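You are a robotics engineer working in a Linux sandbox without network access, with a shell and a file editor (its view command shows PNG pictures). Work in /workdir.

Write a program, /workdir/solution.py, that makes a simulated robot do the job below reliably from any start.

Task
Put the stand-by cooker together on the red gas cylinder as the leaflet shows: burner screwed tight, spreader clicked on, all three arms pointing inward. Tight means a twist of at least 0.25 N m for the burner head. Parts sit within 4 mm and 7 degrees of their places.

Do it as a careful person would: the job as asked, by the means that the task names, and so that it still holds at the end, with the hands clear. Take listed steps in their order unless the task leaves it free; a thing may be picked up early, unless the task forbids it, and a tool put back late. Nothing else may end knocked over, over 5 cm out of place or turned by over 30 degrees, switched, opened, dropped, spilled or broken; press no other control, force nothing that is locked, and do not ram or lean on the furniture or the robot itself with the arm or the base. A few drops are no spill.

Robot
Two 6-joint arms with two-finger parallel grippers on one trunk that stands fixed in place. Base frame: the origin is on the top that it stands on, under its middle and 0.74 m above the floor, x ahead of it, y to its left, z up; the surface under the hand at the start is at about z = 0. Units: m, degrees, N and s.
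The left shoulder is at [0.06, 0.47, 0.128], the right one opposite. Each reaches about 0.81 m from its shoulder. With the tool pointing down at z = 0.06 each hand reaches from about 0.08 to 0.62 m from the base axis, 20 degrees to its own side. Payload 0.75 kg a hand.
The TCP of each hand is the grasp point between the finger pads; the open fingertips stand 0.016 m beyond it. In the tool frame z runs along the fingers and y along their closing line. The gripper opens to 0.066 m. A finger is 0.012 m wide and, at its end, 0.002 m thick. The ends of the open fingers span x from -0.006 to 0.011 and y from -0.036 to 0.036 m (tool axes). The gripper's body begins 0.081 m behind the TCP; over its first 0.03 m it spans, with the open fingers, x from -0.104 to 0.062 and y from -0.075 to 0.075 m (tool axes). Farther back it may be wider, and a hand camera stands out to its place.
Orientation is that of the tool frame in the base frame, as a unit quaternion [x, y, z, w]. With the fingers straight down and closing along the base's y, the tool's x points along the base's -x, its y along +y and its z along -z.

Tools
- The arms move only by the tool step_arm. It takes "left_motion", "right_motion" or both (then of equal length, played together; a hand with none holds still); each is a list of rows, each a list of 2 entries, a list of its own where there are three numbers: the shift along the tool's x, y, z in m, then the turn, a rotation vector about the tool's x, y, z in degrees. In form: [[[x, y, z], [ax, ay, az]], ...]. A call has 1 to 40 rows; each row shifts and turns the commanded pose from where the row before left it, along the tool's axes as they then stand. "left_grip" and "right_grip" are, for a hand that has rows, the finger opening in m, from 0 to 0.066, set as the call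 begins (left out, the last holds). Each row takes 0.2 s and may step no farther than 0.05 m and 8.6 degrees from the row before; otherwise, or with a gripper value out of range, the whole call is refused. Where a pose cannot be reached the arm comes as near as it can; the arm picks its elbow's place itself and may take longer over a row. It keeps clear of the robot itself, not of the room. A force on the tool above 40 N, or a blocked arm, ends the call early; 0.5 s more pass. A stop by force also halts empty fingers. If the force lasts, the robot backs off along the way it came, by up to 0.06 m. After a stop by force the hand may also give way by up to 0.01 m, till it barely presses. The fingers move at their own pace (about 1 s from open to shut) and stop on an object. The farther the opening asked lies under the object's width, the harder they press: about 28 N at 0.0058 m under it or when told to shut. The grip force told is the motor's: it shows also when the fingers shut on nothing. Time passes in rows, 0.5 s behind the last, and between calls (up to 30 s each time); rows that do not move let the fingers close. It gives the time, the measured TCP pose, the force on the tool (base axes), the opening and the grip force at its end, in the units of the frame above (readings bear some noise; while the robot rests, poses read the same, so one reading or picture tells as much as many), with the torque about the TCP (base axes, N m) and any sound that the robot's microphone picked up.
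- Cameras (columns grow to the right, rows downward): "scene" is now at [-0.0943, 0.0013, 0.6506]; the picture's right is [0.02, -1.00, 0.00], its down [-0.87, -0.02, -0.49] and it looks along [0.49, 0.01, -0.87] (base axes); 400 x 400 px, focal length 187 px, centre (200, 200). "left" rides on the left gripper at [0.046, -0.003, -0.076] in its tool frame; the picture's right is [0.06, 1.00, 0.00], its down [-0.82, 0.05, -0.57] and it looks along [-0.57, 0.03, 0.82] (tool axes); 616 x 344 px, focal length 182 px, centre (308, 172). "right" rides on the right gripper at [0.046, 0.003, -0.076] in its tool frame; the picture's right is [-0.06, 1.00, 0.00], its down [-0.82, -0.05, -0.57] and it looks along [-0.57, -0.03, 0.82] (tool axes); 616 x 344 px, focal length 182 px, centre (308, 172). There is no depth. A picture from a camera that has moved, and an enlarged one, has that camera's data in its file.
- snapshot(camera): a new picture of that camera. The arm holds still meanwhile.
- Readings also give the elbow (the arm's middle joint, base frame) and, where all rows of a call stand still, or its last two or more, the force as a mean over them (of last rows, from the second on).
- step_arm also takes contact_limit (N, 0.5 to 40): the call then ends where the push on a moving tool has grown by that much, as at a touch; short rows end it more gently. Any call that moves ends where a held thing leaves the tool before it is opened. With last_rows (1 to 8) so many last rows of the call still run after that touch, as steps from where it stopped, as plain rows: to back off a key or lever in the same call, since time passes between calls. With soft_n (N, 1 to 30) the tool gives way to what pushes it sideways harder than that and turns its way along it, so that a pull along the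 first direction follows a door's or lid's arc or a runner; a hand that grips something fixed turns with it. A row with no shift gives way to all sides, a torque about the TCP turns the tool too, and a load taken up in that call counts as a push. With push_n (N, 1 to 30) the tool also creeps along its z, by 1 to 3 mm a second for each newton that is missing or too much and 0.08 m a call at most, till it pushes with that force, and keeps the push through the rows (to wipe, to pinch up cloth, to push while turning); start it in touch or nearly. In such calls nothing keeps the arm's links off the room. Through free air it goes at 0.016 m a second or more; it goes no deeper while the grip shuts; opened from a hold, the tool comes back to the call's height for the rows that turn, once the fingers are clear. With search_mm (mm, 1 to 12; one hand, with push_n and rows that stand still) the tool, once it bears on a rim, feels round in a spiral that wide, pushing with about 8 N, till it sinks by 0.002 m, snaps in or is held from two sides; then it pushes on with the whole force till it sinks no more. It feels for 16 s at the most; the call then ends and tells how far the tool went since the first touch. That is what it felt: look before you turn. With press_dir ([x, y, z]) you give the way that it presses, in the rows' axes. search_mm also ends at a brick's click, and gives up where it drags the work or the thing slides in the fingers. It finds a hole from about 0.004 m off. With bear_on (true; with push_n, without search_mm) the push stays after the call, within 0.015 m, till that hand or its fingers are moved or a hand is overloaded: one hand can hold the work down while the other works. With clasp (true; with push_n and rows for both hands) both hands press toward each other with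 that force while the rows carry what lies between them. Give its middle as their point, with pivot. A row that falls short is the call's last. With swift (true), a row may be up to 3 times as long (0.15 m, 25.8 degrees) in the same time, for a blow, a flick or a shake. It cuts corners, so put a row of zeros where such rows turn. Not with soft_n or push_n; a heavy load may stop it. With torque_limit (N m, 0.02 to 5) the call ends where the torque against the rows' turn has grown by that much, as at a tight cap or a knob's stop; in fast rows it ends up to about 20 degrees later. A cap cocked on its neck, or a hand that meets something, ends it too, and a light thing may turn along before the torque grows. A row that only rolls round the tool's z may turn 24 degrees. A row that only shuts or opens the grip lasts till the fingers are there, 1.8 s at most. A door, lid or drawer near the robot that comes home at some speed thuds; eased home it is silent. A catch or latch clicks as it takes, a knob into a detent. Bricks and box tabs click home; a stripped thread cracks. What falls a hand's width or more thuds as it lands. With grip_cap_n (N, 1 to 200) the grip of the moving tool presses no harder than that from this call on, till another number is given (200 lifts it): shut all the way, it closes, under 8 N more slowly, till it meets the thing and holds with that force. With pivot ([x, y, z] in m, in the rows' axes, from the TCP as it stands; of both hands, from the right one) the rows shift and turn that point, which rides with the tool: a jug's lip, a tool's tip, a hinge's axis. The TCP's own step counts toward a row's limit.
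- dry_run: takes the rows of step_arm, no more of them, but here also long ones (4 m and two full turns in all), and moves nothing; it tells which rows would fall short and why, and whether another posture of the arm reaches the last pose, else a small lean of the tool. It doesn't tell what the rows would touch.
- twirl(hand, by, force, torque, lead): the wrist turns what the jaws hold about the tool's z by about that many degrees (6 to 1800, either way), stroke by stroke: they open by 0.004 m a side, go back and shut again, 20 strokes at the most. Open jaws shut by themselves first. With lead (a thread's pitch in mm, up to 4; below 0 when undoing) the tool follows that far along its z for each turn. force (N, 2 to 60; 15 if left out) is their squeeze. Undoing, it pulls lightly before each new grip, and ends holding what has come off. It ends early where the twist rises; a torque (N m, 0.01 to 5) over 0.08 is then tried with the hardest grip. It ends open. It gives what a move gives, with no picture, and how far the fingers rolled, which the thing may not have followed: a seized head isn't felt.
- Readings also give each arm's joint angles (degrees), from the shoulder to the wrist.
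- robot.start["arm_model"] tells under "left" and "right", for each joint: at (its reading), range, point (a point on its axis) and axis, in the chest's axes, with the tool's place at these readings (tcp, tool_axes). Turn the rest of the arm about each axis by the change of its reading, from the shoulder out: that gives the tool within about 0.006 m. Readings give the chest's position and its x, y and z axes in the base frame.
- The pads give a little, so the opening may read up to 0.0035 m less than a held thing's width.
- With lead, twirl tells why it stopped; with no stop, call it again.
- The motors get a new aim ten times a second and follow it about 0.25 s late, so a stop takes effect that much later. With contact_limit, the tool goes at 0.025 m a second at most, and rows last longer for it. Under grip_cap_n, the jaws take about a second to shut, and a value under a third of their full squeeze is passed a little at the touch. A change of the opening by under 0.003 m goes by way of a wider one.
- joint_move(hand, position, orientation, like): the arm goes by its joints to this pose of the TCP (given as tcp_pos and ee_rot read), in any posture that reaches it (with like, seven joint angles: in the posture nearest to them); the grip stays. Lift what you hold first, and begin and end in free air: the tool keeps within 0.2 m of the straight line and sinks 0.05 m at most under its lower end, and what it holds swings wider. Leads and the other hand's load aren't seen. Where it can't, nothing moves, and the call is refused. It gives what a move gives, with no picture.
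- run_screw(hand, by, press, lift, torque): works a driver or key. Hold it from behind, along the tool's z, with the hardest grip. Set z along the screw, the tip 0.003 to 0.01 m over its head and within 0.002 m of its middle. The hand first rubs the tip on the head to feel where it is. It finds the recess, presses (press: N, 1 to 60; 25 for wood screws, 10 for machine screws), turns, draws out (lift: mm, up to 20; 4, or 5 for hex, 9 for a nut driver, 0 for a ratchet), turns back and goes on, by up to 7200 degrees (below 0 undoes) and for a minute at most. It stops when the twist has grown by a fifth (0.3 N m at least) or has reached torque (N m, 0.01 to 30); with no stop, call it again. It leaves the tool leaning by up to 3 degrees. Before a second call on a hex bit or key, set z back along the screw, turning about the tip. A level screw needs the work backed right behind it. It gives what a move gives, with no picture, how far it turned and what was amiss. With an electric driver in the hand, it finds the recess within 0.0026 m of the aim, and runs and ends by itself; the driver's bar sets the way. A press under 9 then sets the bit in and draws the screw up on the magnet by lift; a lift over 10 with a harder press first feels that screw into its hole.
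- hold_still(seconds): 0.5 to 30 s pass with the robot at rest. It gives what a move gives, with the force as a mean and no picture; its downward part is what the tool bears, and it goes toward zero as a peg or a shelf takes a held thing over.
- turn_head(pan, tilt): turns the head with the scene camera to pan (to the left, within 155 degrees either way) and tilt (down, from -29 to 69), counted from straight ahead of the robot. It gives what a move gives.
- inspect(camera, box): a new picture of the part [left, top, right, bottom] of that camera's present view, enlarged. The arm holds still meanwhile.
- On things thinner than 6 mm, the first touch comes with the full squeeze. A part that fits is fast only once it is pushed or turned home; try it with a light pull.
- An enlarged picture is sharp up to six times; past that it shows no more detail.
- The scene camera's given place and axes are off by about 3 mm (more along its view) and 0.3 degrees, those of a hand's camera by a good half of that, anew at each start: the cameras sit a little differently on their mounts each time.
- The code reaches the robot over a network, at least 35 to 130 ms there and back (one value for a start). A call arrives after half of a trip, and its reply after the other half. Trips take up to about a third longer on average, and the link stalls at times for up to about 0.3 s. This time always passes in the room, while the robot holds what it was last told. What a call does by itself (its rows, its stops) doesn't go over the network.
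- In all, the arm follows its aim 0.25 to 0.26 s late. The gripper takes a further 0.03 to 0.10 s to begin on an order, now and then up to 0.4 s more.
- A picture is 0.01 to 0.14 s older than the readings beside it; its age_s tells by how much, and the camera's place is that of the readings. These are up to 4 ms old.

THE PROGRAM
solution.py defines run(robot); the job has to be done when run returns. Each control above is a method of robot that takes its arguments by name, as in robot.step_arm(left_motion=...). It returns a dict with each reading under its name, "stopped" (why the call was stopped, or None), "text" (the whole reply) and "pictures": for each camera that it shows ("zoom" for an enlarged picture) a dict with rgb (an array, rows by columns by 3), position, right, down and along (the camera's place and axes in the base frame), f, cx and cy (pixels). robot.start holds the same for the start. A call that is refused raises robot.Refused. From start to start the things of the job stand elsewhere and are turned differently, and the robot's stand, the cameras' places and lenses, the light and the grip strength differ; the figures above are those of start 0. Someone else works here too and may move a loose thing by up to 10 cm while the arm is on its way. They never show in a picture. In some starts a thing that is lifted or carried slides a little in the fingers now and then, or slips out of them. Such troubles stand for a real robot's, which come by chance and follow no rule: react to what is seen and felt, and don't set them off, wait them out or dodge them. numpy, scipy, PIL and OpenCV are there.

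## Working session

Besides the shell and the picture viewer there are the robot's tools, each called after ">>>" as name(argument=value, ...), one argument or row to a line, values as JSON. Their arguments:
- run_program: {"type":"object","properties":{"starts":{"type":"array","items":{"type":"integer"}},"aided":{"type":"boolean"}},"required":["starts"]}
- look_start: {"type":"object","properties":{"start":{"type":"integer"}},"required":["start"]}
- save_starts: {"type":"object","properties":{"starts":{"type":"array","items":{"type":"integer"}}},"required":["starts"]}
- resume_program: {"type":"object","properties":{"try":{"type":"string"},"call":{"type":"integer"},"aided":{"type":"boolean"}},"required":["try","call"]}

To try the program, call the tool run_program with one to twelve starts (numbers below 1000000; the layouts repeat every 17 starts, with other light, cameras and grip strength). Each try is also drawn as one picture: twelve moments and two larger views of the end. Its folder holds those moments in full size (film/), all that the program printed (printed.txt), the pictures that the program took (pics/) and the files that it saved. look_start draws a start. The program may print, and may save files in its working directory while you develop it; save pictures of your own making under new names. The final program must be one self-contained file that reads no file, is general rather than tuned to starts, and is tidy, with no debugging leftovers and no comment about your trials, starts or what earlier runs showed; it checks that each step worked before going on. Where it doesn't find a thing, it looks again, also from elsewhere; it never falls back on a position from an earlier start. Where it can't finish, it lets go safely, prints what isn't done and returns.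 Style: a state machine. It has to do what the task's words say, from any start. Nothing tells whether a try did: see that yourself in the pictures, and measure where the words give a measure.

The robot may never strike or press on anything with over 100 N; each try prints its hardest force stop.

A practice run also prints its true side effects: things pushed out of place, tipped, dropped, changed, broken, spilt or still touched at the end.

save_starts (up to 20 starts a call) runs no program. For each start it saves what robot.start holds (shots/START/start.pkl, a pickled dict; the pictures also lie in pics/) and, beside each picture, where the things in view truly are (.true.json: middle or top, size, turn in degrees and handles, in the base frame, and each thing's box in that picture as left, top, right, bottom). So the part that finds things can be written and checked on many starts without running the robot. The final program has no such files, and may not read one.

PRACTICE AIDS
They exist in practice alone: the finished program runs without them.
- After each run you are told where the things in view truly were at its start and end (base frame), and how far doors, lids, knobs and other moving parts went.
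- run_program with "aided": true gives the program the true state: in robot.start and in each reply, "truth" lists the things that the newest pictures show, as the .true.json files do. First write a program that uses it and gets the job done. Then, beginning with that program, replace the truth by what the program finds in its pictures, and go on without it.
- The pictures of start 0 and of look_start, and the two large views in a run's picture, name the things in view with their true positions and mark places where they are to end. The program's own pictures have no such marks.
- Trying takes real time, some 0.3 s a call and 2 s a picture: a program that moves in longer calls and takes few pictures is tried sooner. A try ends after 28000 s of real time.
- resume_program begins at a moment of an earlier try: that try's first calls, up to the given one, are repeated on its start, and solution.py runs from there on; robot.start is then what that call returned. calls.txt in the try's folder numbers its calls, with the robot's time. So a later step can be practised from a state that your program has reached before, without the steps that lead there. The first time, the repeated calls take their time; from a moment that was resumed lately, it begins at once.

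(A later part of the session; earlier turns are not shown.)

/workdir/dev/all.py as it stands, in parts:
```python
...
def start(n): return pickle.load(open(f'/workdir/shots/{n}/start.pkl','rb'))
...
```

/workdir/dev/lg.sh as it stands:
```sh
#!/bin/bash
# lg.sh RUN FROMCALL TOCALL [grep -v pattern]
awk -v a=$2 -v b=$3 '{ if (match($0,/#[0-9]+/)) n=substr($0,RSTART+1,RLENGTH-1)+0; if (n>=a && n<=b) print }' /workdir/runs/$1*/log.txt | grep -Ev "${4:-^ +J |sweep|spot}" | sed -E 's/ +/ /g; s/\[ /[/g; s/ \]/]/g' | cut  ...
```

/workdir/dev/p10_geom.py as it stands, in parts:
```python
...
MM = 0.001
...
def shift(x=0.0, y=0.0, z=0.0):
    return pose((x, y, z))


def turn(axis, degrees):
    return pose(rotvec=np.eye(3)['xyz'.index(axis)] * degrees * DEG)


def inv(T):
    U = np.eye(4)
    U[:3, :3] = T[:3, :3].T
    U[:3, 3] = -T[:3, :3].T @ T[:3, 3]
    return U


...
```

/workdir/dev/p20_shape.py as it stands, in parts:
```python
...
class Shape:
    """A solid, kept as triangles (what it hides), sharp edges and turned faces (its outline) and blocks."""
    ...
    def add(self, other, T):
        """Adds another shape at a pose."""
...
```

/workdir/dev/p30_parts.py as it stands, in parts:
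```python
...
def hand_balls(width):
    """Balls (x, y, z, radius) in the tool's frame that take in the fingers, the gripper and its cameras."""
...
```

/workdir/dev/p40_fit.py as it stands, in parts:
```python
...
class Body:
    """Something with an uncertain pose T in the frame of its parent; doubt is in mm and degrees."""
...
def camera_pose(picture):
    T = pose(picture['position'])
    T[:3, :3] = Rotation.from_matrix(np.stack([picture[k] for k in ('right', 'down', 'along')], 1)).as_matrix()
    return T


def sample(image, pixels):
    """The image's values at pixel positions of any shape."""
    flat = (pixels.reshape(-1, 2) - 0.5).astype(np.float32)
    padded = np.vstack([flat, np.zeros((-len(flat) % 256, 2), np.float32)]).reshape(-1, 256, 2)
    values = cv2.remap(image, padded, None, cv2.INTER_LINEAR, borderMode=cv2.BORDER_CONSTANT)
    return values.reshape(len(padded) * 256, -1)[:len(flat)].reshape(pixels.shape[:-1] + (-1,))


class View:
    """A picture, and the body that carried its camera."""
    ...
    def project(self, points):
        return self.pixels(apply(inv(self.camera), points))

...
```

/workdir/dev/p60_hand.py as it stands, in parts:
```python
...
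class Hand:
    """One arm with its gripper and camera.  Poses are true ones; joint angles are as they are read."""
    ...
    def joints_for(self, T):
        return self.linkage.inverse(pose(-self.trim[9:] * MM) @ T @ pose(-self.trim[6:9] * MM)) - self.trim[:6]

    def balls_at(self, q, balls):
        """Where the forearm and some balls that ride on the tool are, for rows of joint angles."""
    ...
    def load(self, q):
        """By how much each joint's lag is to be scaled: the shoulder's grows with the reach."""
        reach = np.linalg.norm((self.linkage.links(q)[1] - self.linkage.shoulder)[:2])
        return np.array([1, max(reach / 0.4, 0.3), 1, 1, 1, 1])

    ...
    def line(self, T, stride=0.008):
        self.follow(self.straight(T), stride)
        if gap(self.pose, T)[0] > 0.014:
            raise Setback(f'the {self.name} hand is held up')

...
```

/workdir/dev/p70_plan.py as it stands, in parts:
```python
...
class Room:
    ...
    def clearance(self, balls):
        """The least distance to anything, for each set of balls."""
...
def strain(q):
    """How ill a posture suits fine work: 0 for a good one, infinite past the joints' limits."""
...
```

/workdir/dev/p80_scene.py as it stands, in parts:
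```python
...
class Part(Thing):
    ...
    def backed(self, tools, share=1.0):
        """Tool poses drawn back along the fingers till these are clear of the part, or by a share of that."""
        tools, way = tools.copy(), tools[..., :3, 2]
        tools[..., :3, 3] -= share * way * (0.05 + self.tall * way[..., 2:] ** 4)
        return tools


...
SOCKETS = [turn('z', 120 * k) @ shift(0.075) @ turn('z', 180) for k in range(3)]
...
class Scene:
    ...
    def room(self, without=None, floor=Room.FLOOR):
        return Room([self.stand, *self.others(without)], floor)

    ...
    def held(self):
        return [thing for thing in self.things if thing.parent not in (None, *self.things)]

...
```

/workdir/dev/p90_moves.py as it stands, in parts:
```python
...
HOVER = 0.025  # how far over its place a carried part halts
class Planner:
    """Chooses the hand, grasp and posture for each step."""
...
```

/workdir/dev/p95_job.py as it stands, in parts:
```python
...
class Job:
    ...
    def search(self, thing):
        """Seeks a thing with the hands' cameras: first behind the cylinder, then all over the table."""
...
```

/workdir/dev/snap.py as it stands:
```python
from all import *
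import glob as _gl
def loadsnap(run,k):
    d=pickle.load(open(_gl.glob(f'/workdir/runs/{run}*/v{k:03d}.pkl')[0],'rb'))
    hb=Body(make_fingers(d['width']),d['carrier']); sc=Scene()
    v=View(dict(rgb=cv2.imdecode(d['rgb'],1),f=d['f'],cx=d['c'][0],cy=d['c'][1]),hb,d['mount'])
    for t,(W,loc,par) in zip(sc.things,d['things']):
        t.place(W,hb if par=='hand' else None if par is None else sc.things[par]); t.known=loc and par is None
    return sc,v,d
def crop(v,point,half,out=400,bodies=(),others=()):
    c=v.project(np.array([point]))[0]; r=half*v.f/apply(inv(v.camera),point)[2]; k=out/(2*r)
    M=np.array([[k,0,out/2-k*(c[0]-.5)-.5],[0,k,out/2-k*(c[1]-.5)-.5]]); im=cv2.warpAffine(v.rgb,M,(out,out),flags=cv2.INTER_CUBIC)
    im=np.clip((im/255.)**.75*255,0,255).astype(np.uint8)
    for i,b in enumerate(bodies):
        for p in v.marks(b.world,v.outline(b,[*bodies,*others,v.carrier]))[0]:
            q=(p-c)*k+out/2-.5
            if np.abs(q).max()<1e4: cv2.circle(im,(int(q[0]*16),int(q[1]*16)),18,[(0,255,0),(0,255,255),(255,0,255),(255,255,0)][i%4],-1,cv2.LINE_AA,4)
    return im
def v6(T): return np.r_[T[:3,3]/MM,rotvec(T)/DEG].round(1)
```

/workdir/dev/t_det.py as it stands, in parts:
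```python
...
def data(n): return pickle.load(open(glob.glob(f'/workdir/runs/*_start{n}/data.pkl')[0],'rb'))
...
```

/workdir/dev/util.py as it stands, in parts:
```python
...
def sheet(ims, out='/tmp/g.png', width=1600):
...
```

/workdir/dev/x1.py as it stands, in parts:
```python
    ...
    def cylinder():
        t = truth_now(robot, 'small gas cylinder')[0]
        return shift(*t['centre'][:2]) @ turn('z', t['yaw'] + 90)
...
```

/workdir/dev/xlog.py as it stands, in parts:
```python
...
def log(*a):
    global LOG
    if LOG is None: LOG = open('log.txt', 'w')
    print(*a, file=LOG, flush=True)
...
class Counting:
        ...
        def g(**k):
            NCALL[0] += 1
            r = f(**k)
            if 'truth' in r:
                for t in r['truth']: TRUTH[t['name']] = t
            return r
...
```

View /tmp/g.png

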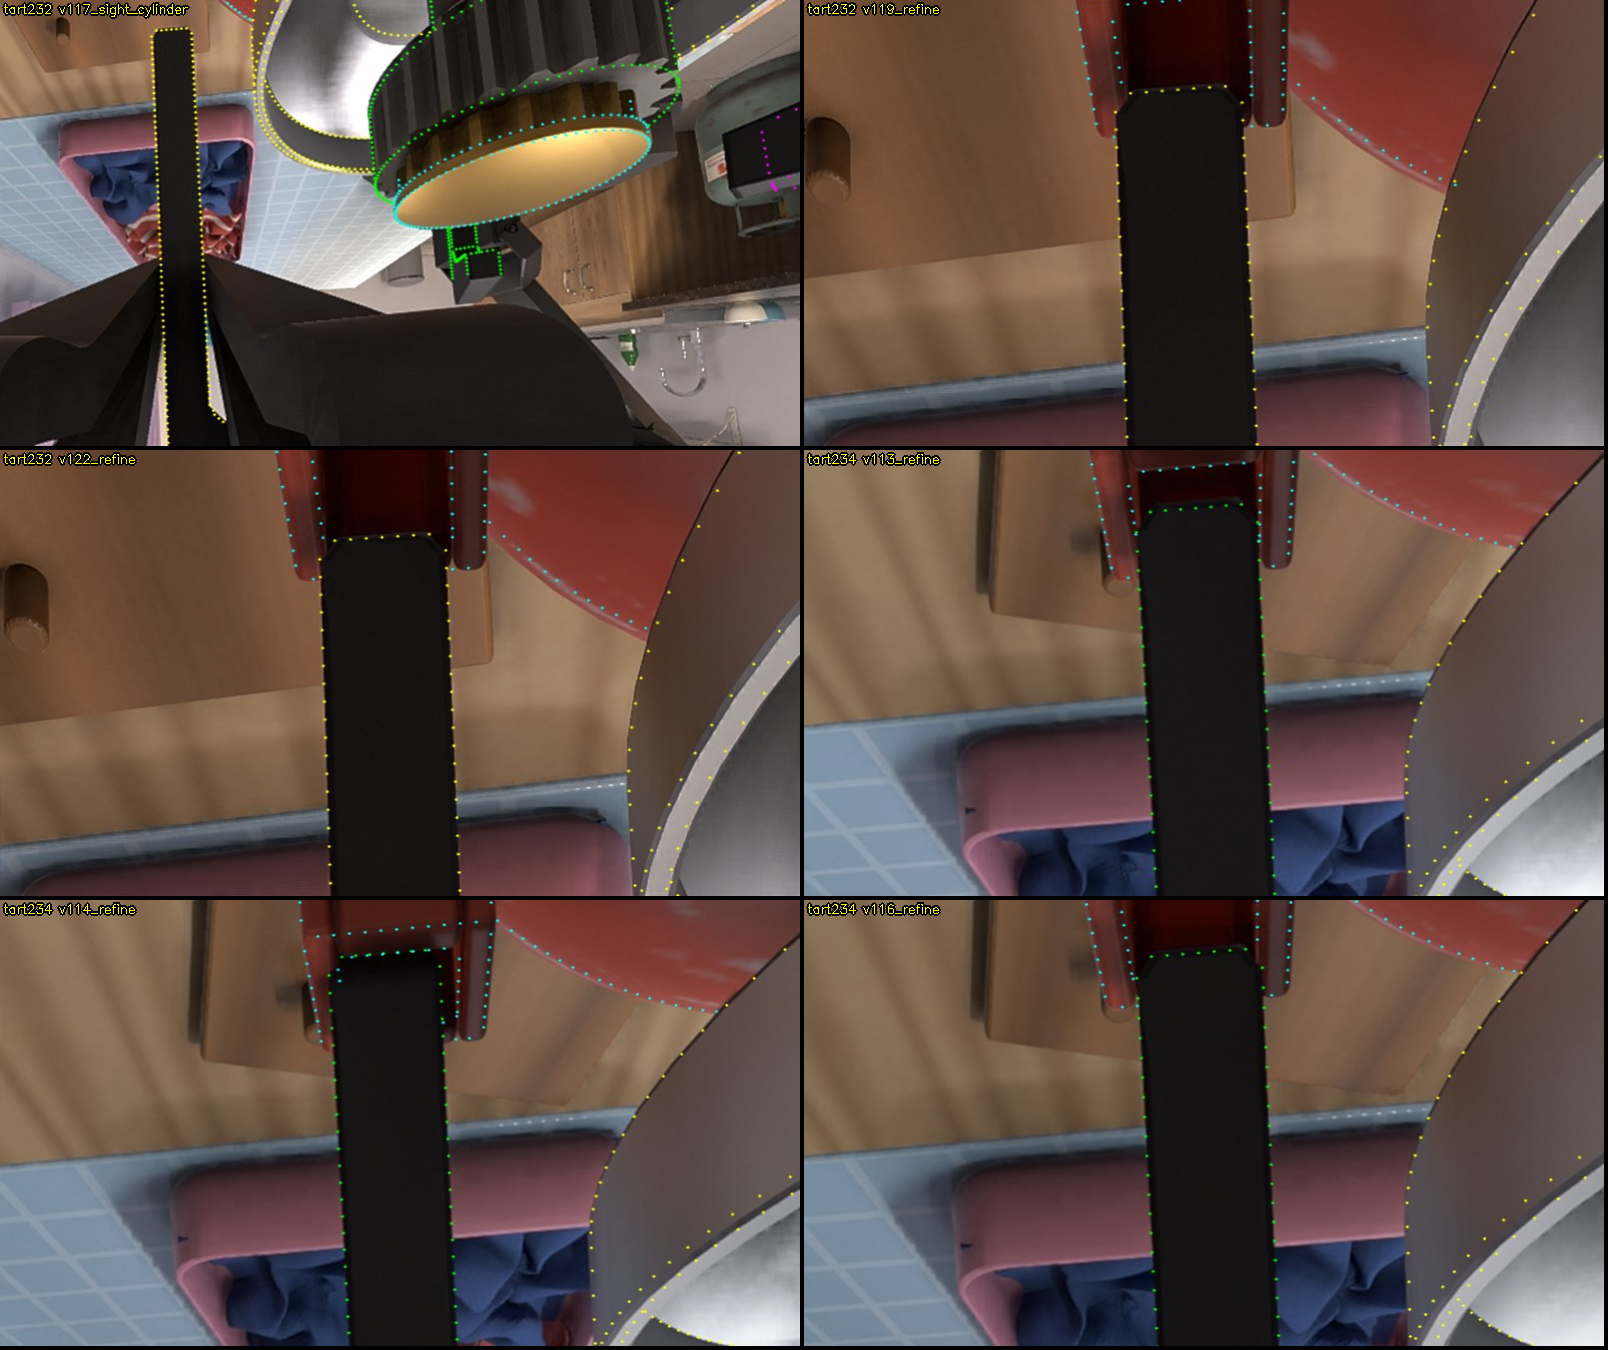

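```bash
cd /workdir; cat > dev/mates.py <<'E'
import re,sys,glob,numpy as np
from scipy.spatial.transform import Rotation as R
for f in sorted(sum([glob.glob(f'/workdir/runs/{a}*/log.txt') for a in sys.argv[1:]],[])):
    L=open(f).read().split('\n'); out=[]
    for i,l in enumerate(L):
        if l.startswith('== mate'):
            n0=int(re.search(r'#(\d+)',l)[1]); j=i+1
            while not L[j].startswith(('==','!!')): j+=1
            seg=L[i:j]; g=[float(x) for x in re.search(r'grasp\[([^]]*)\]',l)[1].split()]
            M=R.from_rotvec(np.radians(g[3:])).as_matrix(); lean=round(np.degrees(np.arccos(-M[2,2])))
            name=re.search(r'(left|right) (.*) grasp',l); k=name[2].split()[-1][:2]
            if k=='ar': k='F' if abs(M[1,1])>.7 else 'E'
            pecks=sum('gauge' in s for s in seg)+1
            last=[int(m[1]) for s in seg for m in [re.search(r'#(\d+)',s)] if m][-1]
            out.append(f"{name[1][0]}{k}{lean}:{pecks}/{last-n0}{'!' if L[j].startswith('!!') else ''}")
    print(f.split('/')[-2],' '.join(out))
E
python3 dev/mates.py 030 031; W=200 dev/lg.sh 031_start234 355 407 'sweep|refine' | sed -E 's/ q .* went / went /; s/F=.*//' | cut -c1-170 | sed -n 1,75p
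```

```text
030_start204 lsh0:1/24 lhe20:4/82 lsp10:1/4 rF10:3/81 rE42:1/36 rE42:1/19
030_start205 lsh0:1/10 lhe10:2/39 lsp0:1/20 rF40:1/28 lF0:1/20
030_start206 lsh0:1/10 lhe50:1/24 lsp10:1/16 rF20:1/12 lF0:1/22 rF20:1/36 rE42:1/26
030_start207 lsh10:1/28
030_start208 lsh0:2/48
030_start214 lsh0:1/30 lhe10:1/8 lsp0:1/28 rF40:4/116 lF0:2/30 rF40:2/52 lE42:1/12
030_start216 lsh0:2/63
030_start219 lsh0:1/11 lhe10:1/20 lsp0:2/49 rF10:1/18 lF0:1/33 rE35:1/9 rF10:1/4
031_start222 lsh0:1/12 lhe10:1/11 lsp0:1/34 lsp0:1/35 lsp0:2/20 lsp0:2/31
031_start224 lsh0:1/28
031_start225 lsh0:2/35 rhe10:1/24 lsp20:3/38 rF10:1/12 rE42:5/98 rE35:2/35
031_start226 lsh0:1/25 lhe20:1/12 lsp20:2/60 rE50:2/36 rF20:2/60 lE50:1/16 rE50:5/149
031_start227 lsh20:1/28 lhe30:3/60 lsp30:2/37 rF10:1/31 rE42:2/64 rE42:1/12
031_start228 lsh0:1/14 lhe10:1/7 lsp0:1/27 lsp0:1/20 rF10:1/12 lF0:1/21 rE50:1/12 rE50:4/89 rF10:1/9
031_start229 lsh10:1/28 lhe30:1/12
031_start230 lsh0:4/60 lhe20:2/30
031_start232 lsh0:1/19 lhe30:1/12 lsp0:2/25 rF20:1/20 lF0:1/12 rF20:2/32 rE50:1/1! rE50:1/1! rE50:1/1! rE50:2/15!
031_start233 lsh0:2/29 rhe20:1/25 lsp10:1/12 rF10:1/27 rE42:2/28 lE42:1/12 rF10:1/12
031_start234 lsh0:1/9 lhe10:1/9 lsp10:2/20 rF30:2/59 lF0:1/16 rE57:3/54! rF30:1/36
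031_start235 lsh0:1/12 lhe60:1/8
== mate #355 t=669 real=1060 right pot support arm grasp[-0. 3.8 64.1 92.8 92.8 -50.4] place[75. 0. 0. 0. 0. 180.]
 #356 r step7 t=673 p=[415.4 97.1 225.3] 
 J r 0 1 went 0.01 -0.09 0.99 0.59 -0.73 -0.79 lag 0.12 -2.17 -1.23 -0.42 0.12 1.00 err -0.06 -0.12 0.83 0.49 -0.14 -1.06 mm [-0.7 -0.8 -3.6]
 LOOK [-0.5 1.8 162.6] tilt [0.1 0. 0.4]
 #359 r step4 t=675 p=[415.5 98. 222.] 
 J r 0 1 went 0.18 0.22 0.00 -0.04 -0.33 0.00 lag 0.27 -0.21 -1.26 -0.30 0.38 0.64 err -0.07 -0.17 0.52 0.15 -0.32 -0.64 mm [0.7 -0.8 -1.1]
 #360 r step4 t=677 p=[414.2 97.8 219.9] 
 J r 0 1 went 0.12 0.00 -0.00 0.02 -0.04 0.00 lag 0.24 -1.30 -0.75 0.35 -0.04 0.04 err -0.01 0.06 0.01 -0.49 0.38 -0.04 mm [-0.3 -0.9 -2.3]
 #361 r step4 t=678 p=[412.9 98.5 220.8] 
 J r 0 1 went 0.12 -0.20 -0.01 0.11 -0.45 0.00 lag 0.18 -2.24 -0.84 0.19 -0.12 0.23 err 0.06 0.04 0.10 -0.36 0.32 -0.23 mm [-1.1 -0.4 -2.3]
 #362 r step4 t=680 p=[413. 98.7 221.7] 
 J r 0 1 went 0.04 -0.13 -0.00 0.07 -0.42 0.00 lag 0.14 -2.32 -0.81 -0.28 -0.26 0.80 err -0.08 0.09 0.07 0.28 0.30 -0.80 mm [-0.5 -0.4 -1.4]
 #363 r step4 t=681 p=[413.4 98.6 221.4] 
 J r 0 1 went 0.03 0.00 -0.00 0.01 -0.17 0.00 lag 0.06 -1.18 -1.03 -0.07 0.09 0.28 err -0.00 -0.11 0.29 -0.06 -0.20 -0.28 mm [0.2 -0.4 -0.6]
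 #364 r step4 t=682 p=[413.4 98.1 221.4] 
 J r 0 1 went 0.05 -0.13 -0.00 0.06 -0.05 0.00 lag 0.16 -2.45 -0.66 -0.01 -0.06 -0.02 err -0.10 0.14 -0.08 -0.12 0.29 0.02 mm [0.6 -0.8 -1.7]
 LOOK [-0.3 1.4 158.7] tilt [0.5 1.7 1.3]
 #367 r step4 t=684 p=[412.5 98.3 222.9] 
 J r 0 1 went 0.12 -0.10 -0.00 0.07 -0.30 0.00 lag 0.17 -2.12 -1.19 0.08 0.16 0.50 err 0.04 -0.28 0.45 -0.21 -0.17 -0.50 mm [-0.4 -0.8 -0.2]
 #368 r step4 t=686 p=[412.4 98.7 222.7] 
 J r 0 1 went 0.09 0.00 -0.00 0.03 -0.23 0.00 lag 0.21 -1.21 -0.84 0.05 0.06 0.01 err -0.02 -0.03 0.09 -0.13 0.01 -0.01 mm [0.2 -0.4 -0.6]
 #369 r step4 t=687 p=[412.7 98.4 221.2] 
 J r 0 1 went 0.06 0.00 -0.00 0.02 -0.12 0.00 lag 0.28 -1.24 -0.96 -0.06 0.06 0.24 err -0.08 0.00 0.22 -0.02 0.01 -0.24 mm [0.6 -0.8 -1.7]
 #370 r step4 t=689 p=[411.8 98.5 220.2] 
 J r 0 1 went 0.11 -0.12 -0.00 0.07 -0.18 0.00 lag 0.28 -2.29 -0.94 0.17 -0.09 0.38 err -0.02 0.08 0.20 -0.20 0.15 -0.38 mm [-0.1 -0.7 -3.]
 #371 r step4 t=690 p=[411.2 98.9 223.4] 
 J r 0 1 went 0.09 -0.19 -0.01 0.10 -0.30 0.00 lag 0.27 -2.22 -0.76 0.18 -0.10 0.28 err 0.00 -0.07 0.02 -0.11 0.09 -0.28 mm [-0.2 -0.3 0.3]
 #372 r step4 t=692 p=[411.1 98.9 223.6] 
 J r 0 1 went 0.04 0.00 -0.00 0.01 -0.09 0.00 lag 0.10 -1.18 -0.84 0.07 -0.04 -0.18 err -0.01 -0.07 0.09 -0.07 -0.01 0.18 mm [0. -0.3 0.]
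 LOOK [0. 0.9 161.1] tilt [0.4 3.4 1.5]
 #375 r step4 t=694 p=[411. 99.2 223.7] 
 J r 0 1 went 0.07 0.00 -0.00 0.02 -0.21 0.00 lag 0.29 -1.26 -0.71 0.11 -0.18 0.13 err -0.02 0.01 -0.03 -0.10 0.13 -0.13 mm [0. -0.3 -0.3]
 #376 r step4 t=695 p=[410.9 99.3 223.6] 
 J r 0 1 went 0.05 0.00 -0.00 0.01 -0.10 0.00 lag 0.18 -1.29 -0.70 -0.04 -0.30 0.18 err -0.06 0.03 -0.04 0.04 0.18 -0.18 mm [0.1 -0.4 -0.3]
 #377 r step4 t=696 p=[410.9 99.2 223.7] 
 J r 0 1 went 0.05 0.00 -0.00 0.01 -0.10 0.00 lag 0.14 -1.20 -0.82 0.07 -0.21 -0.17 err -0.02 -0.05 0.08 -0.06 -0.00 0.17 mm [0.2 -0.4 -0.1]
 #378 r step4 t=698 p=[410.9 99.3 223.8] 
 J r 0 1 went 0.04 0.00 -0.00 0.01 -0.12 0.00 lag 0.16 -1.25 -0.72 0.03 -0.34 -0.02 err -0.04 0.00 -0.02 -0.02 0.13 0.02 mm [0.1 -0.4 -0.1]
 #379 r step4 t=699 p=[411. 99.2 223.8] 
 J r 0 1 went 0.04 0.00 -0.00 0.01 -0.12 0.00 lag 0.16 -1.29 -0.61 0.21 -0.48 -0.07 err -0.04 0.04 -0.14 -0.21 0.21 0.07 mm [0.3 -0.5 -0.2]
 #380 r step4 t=701 p=[410. 99.8 223.3] 
 J r 0 1 went 0.07 0.00 -0.00 0.02 -0.12 0.00 lag 0.26 -1.21 -0.88 0.13 -0.38 0.09 err 0.06 -0.05 0.14 -0.12 -0.00 -0.09 mm [-0.7 0. -0.7]
 LOOK [0.5 0.3 161.1] tilt [0.6 3.9 1.7]
 #383 r step7 t=703 p=[410.8 100.5 222.7] 
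 LOOK [-0.6 -0.6 160.3] tilt [0.4 4.1 1.6]
 #386 r step6 t=706 p=[409.8 99.7 224.] 
 J r 0 1 went 0.00 0.02 -0.39 -0.22 0.26 0.34 lag 0.12 -1.27 -1.98 -0.41 0.57 0.95 err -0.02 0.02 0.90 0.29 -0.09 -1.15 mm [-0.9 -0.8 -6.2]
 gauge 0.83 [0.1 -0.1 -1.4 -0.1 2. -0.] -> [-0.2 -0.1 -1.5 -0.1 2.2 -0.] v110
 #388 r step6 t=710 p=[414.1 99.4 227.2] 
 J r 0 1 went -0.16 0.17 -0.34 0.34 0.16 0.99 lag -0.07 -0.52 -0.99 0.33 -0.05 0.27 err -0.02 0.25 -0.46 -0.20 0.57 0.11 mm [-0.4 -0. -0.7]
 LOOK [0.8 0.1 164.6] tilt [0.3 0. 0.3]
 #391 r step5 t=712 p=[416.1 99.8 222.6] 
 J r 0 1 went -0.01 0.34 0.01 -0.12 -0.08 0.00 lag 0.06 -0.47 -0.78 0.14 -0.08 0.06 err 0.05 0.03 -0.03 -0.41 -0.30 0.21 mm [1.1 0.2 -0.5]
 #392 r step4 t=714 p=[416.2 99.7 222.5] 
 J r 0 1 went 0.05 0.00 0.00 -0.00 0.24 0.00 lag 0.20 -1.32 -0.93 -0.13 0.55 0.35 err -0.09 -0.03 0.12 0.21 -0.31 -0.09 mm [1.3 -0.2 0.4]
 #393 r step4 t=715 p=[415.4 99.4 222.4] 
 J r 0 1 went 0.05 0.00 0.00 -0.00 0.24 0.00 lag 0.18 -1.20 -1.17 -0.30 0.67 0.80 err -0.07 -0.16 0.36 0.38 -0.27 -0.54 mm [0.4 -0.4 0.3]
 #394 r step4 t=717 p=[414.7 99. 222.1] 
 J r 0 1 went 0.04 0.00 0.00 0.00 0.07 0.00 lag 0.18 -1.43 -0.65 0.08 0.15 0.15 err -0.07 0.08 -0.16 0.00 0.39 0.11 mm [-0.1 -0.5 -0.3]
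 #395 r step4 t=718 p=[416.1 99. 221.3] 
 J r 0 1 went 0.04 0.00 -0.00 0.02 -0.25 0.00 lag 0.17 -1.34 -1.02 0.17 -0.00 0.17 err -0.06 -0.02 0.21 -0.08 -0.22 0.09 mm [1.1 -0.6 -1.1]
 #396 r step4 t=720 p=[414.9 99.8 222.4] 
 J r 0 1 went 0.09 -0.13 -0.00 0.06 -0.00 0.00 lag 0.35 -2.32 -0.95 -0.33 0.19 0.81 err -0.05 0.06 0.14 0.56 -0.07 -0.54 mm [-0.1 0.3 -0.6]
 LOOK [0.4 -0.6 159.9] tilt [0.3 -0.2 0.3]
 #399 r step4 t=722 p=[413.2 98.7 222.6] 
 J r 0 1 went -0.07 0.00 0.00 -0.02 0.12 0.00 lag -0.13 -1.32 -0.61 0.31 -0.36 -0.18 err 0.06 -0.06 -0.20 -0.37 0.70 0.44 mm [-2. -0.6 0.4]
 #400 r step4 t=723 p=[414.2 98.7 223.] 
 J r 0 1 went -0.00 0.00 -0.00 0.03 -0.65 0.00 lag 0.14 -1.35 -0.91 -0.18 -0.44 0.35 err -0.04 -0.03 0.10 0.12 0.33 -0.09 mm [-0.9 -0.5 -0.7]
 #401 r step4 t=724 p=[415.1 99. 224.] 
 J r 0 1 went 0.01 0.00 -0.00 0.02 -0.39 0.00 lag 0.11 -1.33 -0.79 0.04 -0.34 0.25 err 0.00 -0.05 -0.02 -0.10 0.06 0.01 mm [-0.1 -0.2 0.4]
 LOOK [0. 0.4 161.1] tilt [0.6 -0.2 0.2]
 #404 r step7 t=727 p=[416.3 99.6 220.4] 
 LOOK [-1.3 -0.1 157.4] tilt [0.8 -0.5 -0.]
 #407 r step6 t=730 p=[416.9 99.9 229.7] 
 J r 0 1 went 0.00 0.02 -0.40 -0.21 0.26 0.35 lag 0.12 -0.75 -0.31 0.37 -0.50 -0.16 err -0.01 0.29 -0.91 -0.43 0.49 0.49 mm [0.6 0.3 1.8]
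```

```bash
cd /workdir/dev; W=200 ./lg.sh 031_start234 409 424 'sweep' | cut -c1-190 | head -40; echo; W=220 ./lg.sh 031_start232 452 458 'sweep' | cut -c1-220
```

```text
 #409 r step5 t=733 p=[414.5 98.4 225.3] F=[10.9 13. 0.2] tw=0.07 r=-58.5 w=9.0 
 J r 0 1 q 48.84 39.50 49.32 47.58 50.52 -58.50 went -0.00 -0.38 0.97 0.76 -0.63 -0.89 lag 0.11 -2.38 -0.59 0.14 -0.35 0.25 err -0.00 0.09 0.19 -0.19 0.04 -0.05 mm [0. -0.4 -3.]
 refine ['pot [0. 0. -0. 0. -0. 0.]', 'cyli [0.4 0.2 -0.3 -0. 0. 0.]'] ar84 cy10 sh65 he54 sp38 so46 v116
!! mate Lost('the cylinder is not where it was')
== recover #411 t=733 real=1137
 #412 r step9 t=736 p=[413.4 97.6 271.1] F=[-10.5 -9.7 -5.7] tw=-0.05 r=-50.2 w=9.0 
 J r 0 1 q 48.82 40.64 38.46 42.51 57.52 -50.24 went 0.00 0.66 -3.38 -1.28 1.97 2.26 lag 0.13 -0.37 -1.11 -0.02 -0.33 0.53 err -0.03 -0.28 0.35 0.17 0.13 -0.45 mm [-1. -0.8 0.7]
== survey #412 t=736 real=1139
 #413 r step23 t=742 p=[196.1 -457.4 332.4] F=[3.6 0.7 2.7] tw=0.03 r=4.7 w=9.0 
 J r 0 1 q 4.49 -37.31 102.08 0.47 113.36 4.68 went -43.82 -77.64 63.54 -42.51 56.48 55.24 lag 0.38 -0.30 -0.48 -0.31 0.44 0.40 err -0.51 -0.31 0.08 0.47 -0.64 -0.32 mm [1. 0.2 0.5]
 spot leaflet True [574.4 106.5 0. 0. -5.8 0.4]
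 spot cylinder True [340.9 105.1 -4.4 -0.3 0.8 -0.8]
 spot arm holder True [358.4 -109.5 0. 1.1 0.9 96.8]
== calibrate #420 t=742 real=1185
== choose #420 t=742 real=1185
== carry #420 t=742 real=1185
== lay #420 t=742 real=1185
 #421 r step17 t=765 p=[126.1 -167.1 83.2] F=[0.4 0.8 3.1] tw=0.03 r=57.5 w=9.0 
 J r 0 1 q 66.02 3.13 117.67 18.59 68.38 57.49 went 61.32 40.88 15.75 18.51 -44.78 52.74 lag 0.14 0.03 -0.24 0.42 -0.13 0.17 err 0.21 -0.43 -0.16 -0.38 -0.20 0.08 mm [0.7 1.3 2.5]
 #422 r step20 t=770 p=[125.4 -166.7 22.3] F=[0.6 0.9 4.8] tw=0.00 r=53.0 w=9.0 
 J r 0 1 q 65.93 10.64 121.96 21.21 57.59 52.99 went -0.05 2.15 0.85 0.74 -2.61 -1.25 lag 0.00 0.03 -0.25 0.13 -0.05 0.06 err 0.12 -0.25 -0.07 0.11 -0.18 0.14 mm [-0.1 1.7 1.5]
 #423 r step1 {'right_grip': 0.021} t=771 p=[125.7 -166.4 22.2] F=[2.3 1.6 0.5] tw=-0.01 r=53.1 w=21.2 
 #424 r step11 t=774 p=[126.1 -166.4 82.8] F=[-0.6 1.2 -5.3] tw=0.01 r=57.6 w=21.2 
 J r 0 0 q 65.80 3.32 117.65 19.10 68.34 57.59 went 0.00 -1.62 -1.28 -0.44 2.73 1.07 lag 0.32 -1.32 -0.69 -0.17 -0.01 0.32 err -0.13 -0.01 -0.08 0.09 0.13 -0.11 mm [0.4 0. 0.5]
== survey #424 t=774 real=1196

 #453 r step5 t=857 p=[370.3 99.5 237.5] F=[9.4 12.3 2.] tw=0.06 r=-39.6 w=9.3 
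 J r 0 1 q 52.75 32.25 55.09 36.22 51.47 -39.55 went -0.02 -0.31 0.56 0.56 -0.58 -0.22 lag -0.14 -2.65 0.22 0.73 -0.48 -0.29 err -0.17 0.01 -0.05 0.02 -0.16 -0.01 mm [2.1 -0.6 0.6]
 refine ['pot [-0. -0.3 0.2 0. 0. 0.]', 'cyli [0.3 0. 0.3 -0.1 0. -0.]'] ar82 cy9 sh64 he65 sp62 ar35 so37 v132
!! mate Lost('the cylinder is not where it was')
== give_up #455 t=857 real=1391
== recover #455 t=857 real=1391
 #456 r step9 t=860 p=[369.7 99.3 282.6] F=[-7.6 -10. -5.4] tw=-0.04 r=-33.8 w=9.3 
 J r 0 1 q 52.70 33.82 43.72 32.75 59.97 -33.75 went 0.00 0.68 -3.37 -0.88 2.33 1.60 lag 0.01 -0.74 -0.84 -0.17 0.09 0.68 err -0.04 -0.08 0.15 0.30 0.06 -0.54 mm [-0.6 -0.2 0.1]
== lay #456 t=860 real=1394
 #457 r step21 t=864 p=[269.6 20. 189.7] F=[-4.3 -5.9 -1.3] tw=0.04 r=7.0 w=0.0 stopped in row 10 (right hand): the held thing left the tool; the commanded pose is now th 
 J r 1 1 q 57.31 19.33 76.06 27.78 64.81 7.04 went 10.17 -30.69 73.82 -10.58 11.11 93.85 lag 0.00 0.00 0.00 0.00 0.00 0.00 err -5.56 16.20 -41.48 5.61 -6.27 -53.06 mm [137.5 188.5 108.5]
!! lay Setback('the right hand was stopped: stopped in row 10 (right hand): the held thing left the tool; the commanded pose is now the measured one')
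!! give_up Setback('the right hand was stopped: stopped in row 10 (right hand): the held thing left the tool; the commanded pose is now the measured one')
END ['arm 3 in its socket'] {'arm 3 in its socket': 5} real=1399 calls=457
```

```bash
cd /workdir/dev; cat t_plan.py; python3 - <<'E'
from snap import *
import json,glob
seen=set()
for f in sorted(glob.glob('/workdir/shots/*/pics/*.true.json')):
    dd=json.load(open(f))
    for t in (dd if isinstance(dd,list) else dd.get('things',dd)):
        if 'tray' in t['name'] and (f.split('/')[3]) not in seen: seen.add(f.split('/')[3]); print(f.split('/')[3],t['centre'],t['size'],t['yaw'],end=' | ')
print()
sc,v,d=loadsnap('031_start234',116)
class R: start=start(13)
hands=[Hand(R,n) for n in ('right','left')]; h=hands[0]
import re
l=[x for x in open('/workdir/runs/031_start234/log.txt') if 'calibrated right' in x][-1]; h.trim=np.array(re.search(r'\[([^]]*)\]',l)[1].split(),float)
part=sc.held[0]; pl=Planner(sc,hands)
for C in (sc.cylinder.resting, shift(.3409+.002,.1051+.001)@turn('z',-.8)):
    tools=C@SOCKETS[0]@inv(part.T)
    T=np.array([shift(z=z)@tools for z in (part.entry,part.release-MM,part.entry+HOVER)]); T=np.vstack([T,[part.backed(T[1])]])
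    q=h.joints_for(T); print(q.round(0), strain(q), sc.room().clearance(h.balls_at(q,hand_balls(part.parting)))/MM)
E
grep -E 'spot arm holder|sight arm holder' ../runs/031_start234/log.txt; grep -B3 'spot arm holder True \[ *358.4' ../runs/031_start234/log.txt
```

```text
from all import *
from t_reach import truth
import time, types, glob as _g
def mkscene(n):
    T=truth(n); sc=Scene()
    c=T['small gas cylinder'][0]; sc.cylinder.expect(shift(*c['centre'][:2])@turn('z',c['yaw']+90))
    ho=T['arm holder'][0]; sc.holder.expect(shift(*ho['centre'][:2])@turn('z',ho['yaw']+180)@shift(-0.014))
    d=pickle.load(open(_g.glob(f'/workdir/runs/*_start{170+n}/data.pkl')[0],'rb')); cam=types.SimpleNamespace(body=Body(Shape(),np.eye(4)))
    cam.whole=View(d['whole'],cam.body,camera_pose(d['whole'])); cam.view=lambda p:cam.whole; ok=sc.spot(sc.leaflet,cam,[cam.whole]); print('  leaflet',ok,sc.leaflet.T[:2,3],heading(sc.leaflet.T[:3,0]).round())
    for name,p in(('wind shield',sc.shield),('burner head',sc.head),('flame spreader',sc.spreader)):
        t=T[name][0]
        p.expect(shift(*t['centre'][:2],t['foot_top_z'][0]))
        if p is sc.head and t['tilt']>40: p.expect(shift(*t['centre'][:2],0.026)@turn('z',90)@turn('y',78)@shift(z=-.039))
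    for t in sc.things[:6]: t.known=True
    return sc
def desc(h,T): 
    q=h.joints_for(T); return f"e{q[2]:.0f} r{q[3]:.0f} p{q[4]:.0f}"
if __name__=='__main__':
  for n in map(int,sys.argv[1:]):
    robot=types.SimpleNamespace(start=start(n)); hands=[Hand(robot,h) for h in('left','right')]
    sc=mkscene(n); P=Planner(sc,hands); o=[]; t0=time.time()
    def lean(G): return f"{angle(G[:3,2],-UP)*np.sign(G[2,0]*-1):.0f}"
    for k in range(9):
        part=[p for p in (sc.shield,sc.head,sc.spreader,*sc.arms) if p not in sc.mounted][:1]
        if not part: break
        part=part[0]
        try: m=P.arm_move() if isinstance(part,Arm) else P.move(part)
        except Setback as e: o.append(str(e)); 
        else:
            part=m.part
            kind='FEW'[int(round(-heading(m.grasp[:3,1])/90+1))%3] if isinstance(part,Arm) else part.name.split()[1][:2]
            src=sc.arms.index(part) if isinstance(part,Arm) else ''
            o.append(f"{m.hand.name[0]}{kind}{src}{'*' if part in sc.mounted else ''}>{round(heading(m.place[:3,3])/120)%3 if isinstance(part,Arm) else ''} L{lean(m.grasp)} [{desc(m.hand,part.world@m.spin@m.grasp)}>{desc(m.hand,sc.cylinder.T@m.place@shift(z=part.entry)@m.grasp)}]")
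            part.place(sc.cylinder.T@m.place@shift(z=part.seat),sc.cylinder)
        if part not in sc.mounted: sc.mounted.append(part)
        if part is sc.head:
            h,G,a,b=P.stroke(); o.append(f"TURN {h.name[0]} L{lean(G)} {a-b} {desc(h,sc.cylinder.T@shift(z=.163)@turn('z',a)@G)}")
    print(n,' '.join(o),f'{time.time()-t0:.0f}s',flush=True)

[[ 49.  40.  50.  49.  50. -60.]
 [ 49.  40.  54.  52.  47. -64.]
 [ 49.  40.  45.  46.  53. -55.]
 [ 45.  31.  65.  55.  49. -69.]] [0.6741 0.3583 1.2365 0.0005] [18.9769  1.7439 38.707  25.7982]
[[ 49.  41.  48.  48.  50. -59.]
 [ 49.  41.  52.  51.  47. -63.]
 [ 49.  41.  43.  45.  54. -54.]
 [ 46.  32.  63.  54.  49. -68.]] [0.8851 0.5023 1.5585 0.0112] [20.3478  2.8257 39.7867 25.9261]
  spot arm holder True [ 362.7 -110.     0.    -0.5   -0.1   97.8]
  sight arm holder [ 354.1 -109.1    2.3    0.7    0.1   97.9] moved [-8.6  0.9  2.3] v057
  sight arm holder [ 355.6 -105.9    1.7    0.3   -0.4   97.1] moved [ 0.8  2.4 -0.8] v097
  spot arm holder True [ 358.4 -109.5    0.     1.1    0.9   96.8]
  spot arm holder True [ 358.7 -109.3    0.     1.     0.8   96.8]
  sight arm holder [ 353.5 -107.2    2.8    1.1   -0.4   97.3] moved [-5.1  2.1  2.8] v121
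  spot arm holder True [ 359.6 -111.3   -0.    -0.2   -1.1   97.4]
  spot arm holder True [ 359.7 -111.1    0.    -0.2   -1.    97.4]
  spot arm holder True [ 359.7 -111.1    0.    -0.2   -1.    97.4]
     sweep 24x289 5.2s [(0.6, [341.0, 105.0, -4.0]), (0.6, [341.0, 105.0, -4.0]), (0.52, [340.0, 104.0, -1.0])]
  spot cylinder True [340.9 105.1  -4.4  -0.3   0.8  -0.8]
     sweep 45x289 3.0s [(0.74, [358.0, -109.0, 0.0]), (0.69, [360.0, -110.0, 0.0]), (0.61, [360.0, -110.0, -0.0])]
  spot arm holder True [ 358.4 -109.5    0.     1.1    0.9   96.8]
```

```bash
cd /workdir; grep -E '^!!' runs/02[5-9]_*/log.txt runs/03*/log.txt | grep -E 'held thing|no longer|slid|not seen|moved in' | sed -E 's/runs\///; s/\/log.txt//' | cut -c1-170; ls runs | sed -E 's/_.*//' | uniq -c | tail -9 | tr '\n' ' '; echo; grep -c JUMP runs/03*/log.txt | sed -E 's/runs\///; s/\/log.txt//' | tr '\n' ' '; grep -A1 JUMP runs/031*/log.txt | grep gauge | sed -E 's/runs\///; s/\/log.txt//; s/ +/ /g' | cut -c1-150
```

```text
029_start4:!! carry Setback('the left hand was stopped: stopped in row 11 (left hand): the held thing left the tool; the commanded pose is now the measured one')
030_start205:!! lift Setback('the pot support arm slid in the fingers')
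030_start214:!! lift Setback('the left hand was stopped: stopped in row 9 (left hand): the held thing left the tool; the commanded pose is now the measured one')
030_start214:!! lift Setback('the pot support arm slid in the fingers')
031_start232:!! lay Setback('the right hand was stopped: stopped in row 10 (right hand): the held thing left the tool; the commanded pose is now the measured one')
031_start232:!! give_up Setback('the right hand was stopped: stopped in row 10 (right hand): the held thing left the tool; the commanded pose is now the measured one')
031_start233:!! lift Setback('the pot support arm slid in the fingers')
      1 023       1 024       1 025       1 026       1 027       1 028       6 029       8 030      12 031 
030_start204:0 030_start205:0 030_start206:0 030_start207:0 030_start208:0 030_start214:0 030_start216:0 030_start219:0 031_start222:1 031_start224:2 031_start225:0 031_start226:0 031_start227:1 031_start228:4 031_start229:1 031_start230:1 031_start232:2 031_start233:3 031_start234:2 031_start235:1 031_start228- gauge 0.82 [-0.5 -0. -0.8 0. 0.2 -0. ] -> [ 7.6 0.3 1. 0.5 -1.1 0. ] v012
031_start229- gauge 0.75 [-0.8 0. -0.5 -0. 0. 0. ] -> [ 4.7 1.3 2.3 0.2 -2.4 -0.1] v012
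031_start230- gauge 0.69 [ 0.2 -0. 0. -0. -0.2 0. ] -> [ 6.2 0.9 1. 0. -1.6 -0.2] v012
031_start232- gauge 0.65 [-0. 0. -0.2 0. -0.3 0. ] -> [ 6.6 -0. 2.9 0.2 -4. -0.3] v012
031_start233- gauge 0.76 [ 0.3 0. -0.3 -0. -0.6 0. ] -> [ 5.7 0.9 0.7 -0.3 -2.2 -0.3] v012
031_start233- gauge 0.77 [-2.5 -0. -1.4 0. 1.2 0. ] -> [-2. -0. 10. 0.4 -0.8 -1.6] v066
```

```bash
cd /workdir/dev; python3 - <<'E'
from all import *
import glob
ims=[]
for n in (3,5,1,12):
    d=pickle.load(open(glob.glob(f'/workdir/runs/*_start{170+n}/data.pkl')[0],'rb'))
    if n==3: print(d.keys())
    ims.append(cv2.resize(d['whole']['rgb'],(800,800),interpolation=cv2.INTER_CUBIC)[100:560])
sheet(ims,'/tmp/g.png',1620)
E
cat t_reach.py | head -12; grep -ho 'washing tray middle [^;]*' -r ../runs/0*/printed.txt | sort | uniq -c | head
```

```text
dict_keys(['whole', 'truth', 'start_truth', 'tiles', 'small gas cylinder', 'burner head', 'flame spreader', 'wind shield'])
from all import *
def truth(n):
    T={}
    for f in _g.glob(f'/workdir/shots/{n}/pics/*.true.json'):
        for t in json.load(open(f))['things']:
            T.setdefault(t['name'],{})[tuple(np.round(t['centre'][:2],2))]=t
    return {k:list(v.values()) for k,v in T.items()}
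import glob as _g
def ok(q): return (q[...,2]>25)&(q[...,4]<123)&(q[...,4]>15)&(abs(q[...,5])<171)&(abs(q[...,3])<110)
if __name__=='__main__':
  for n in range(17):
    s=start(n); T=truth(n); K={h:Linkage(s['arm_model'][h],s['chest position']) for h in('left','right')}
```

View /tmp/g.png

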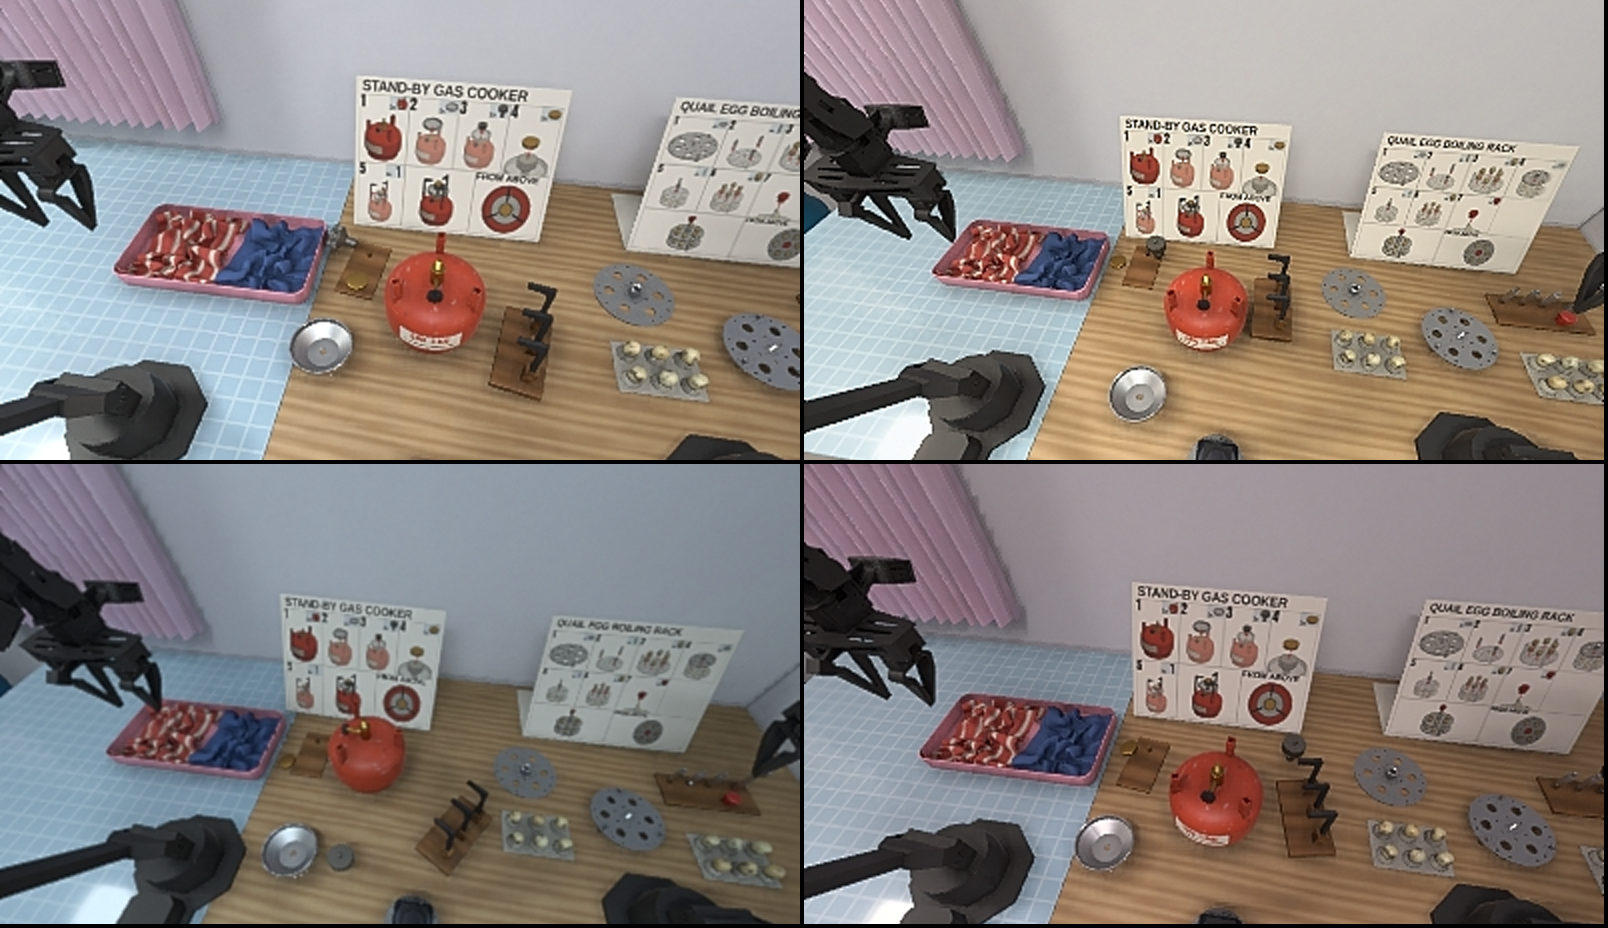

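```bash
cd /workdir/dev; cat > t_tray.py <<'E'
from all import *
from snap import *
import glob
from t_reach import truth
def topdown(v,z,x0,x1,y0,y1,res=0.001):
    X,Y=np.meshgrid(np.arange(x1,x0,-res),np.arange(y1,y0,-res),indexing='ij')
    return sample(v.rgb,v.project(np.stack([X,Y,0*X+z],-1)))
ims=[]
for n in (3,4):
    d=pickle.load(open(glob.glob(f'/workdir/runs/*_start{170+n}/data.pkl')[0],'rb')); b=Body(Shape(),np.eye(4))
    v=View(d['whole'],b,camera_pose(d['whole'])); print([ (t['centre'],t['size'],t['yaw']) for t in d['truth'] if 'tray' in t['name']] if isinstance(d['truth'],list) else [v_ for k,v_ in d['truth'].items() if 'tray' in k])
    im=cv2.resize(topdown(v,0.04,0.2,0.6,0.2,0.7),None,fx=1.6,fy=1.6)
    for k in range(0,500,50): cv2.line(im,(int(k*1.6),0),(int(k*1.6),640),(0,255,0),1); cv2.line(im,(0,int(k*1.6)),(800,int(k*1.6)),(0,255,0),1)
    ims.append(im)
sheet(ims,'/tmp/g.png',1620)
E
python3 t_tray.py
```

```text
[([0.423, 0.457, 0.02], [0.4, 0.21, 0.04], -90.0)]
[([0.373, 0.455, 0.02], [0.4, 0.21, 0.04], -90.0)]
```

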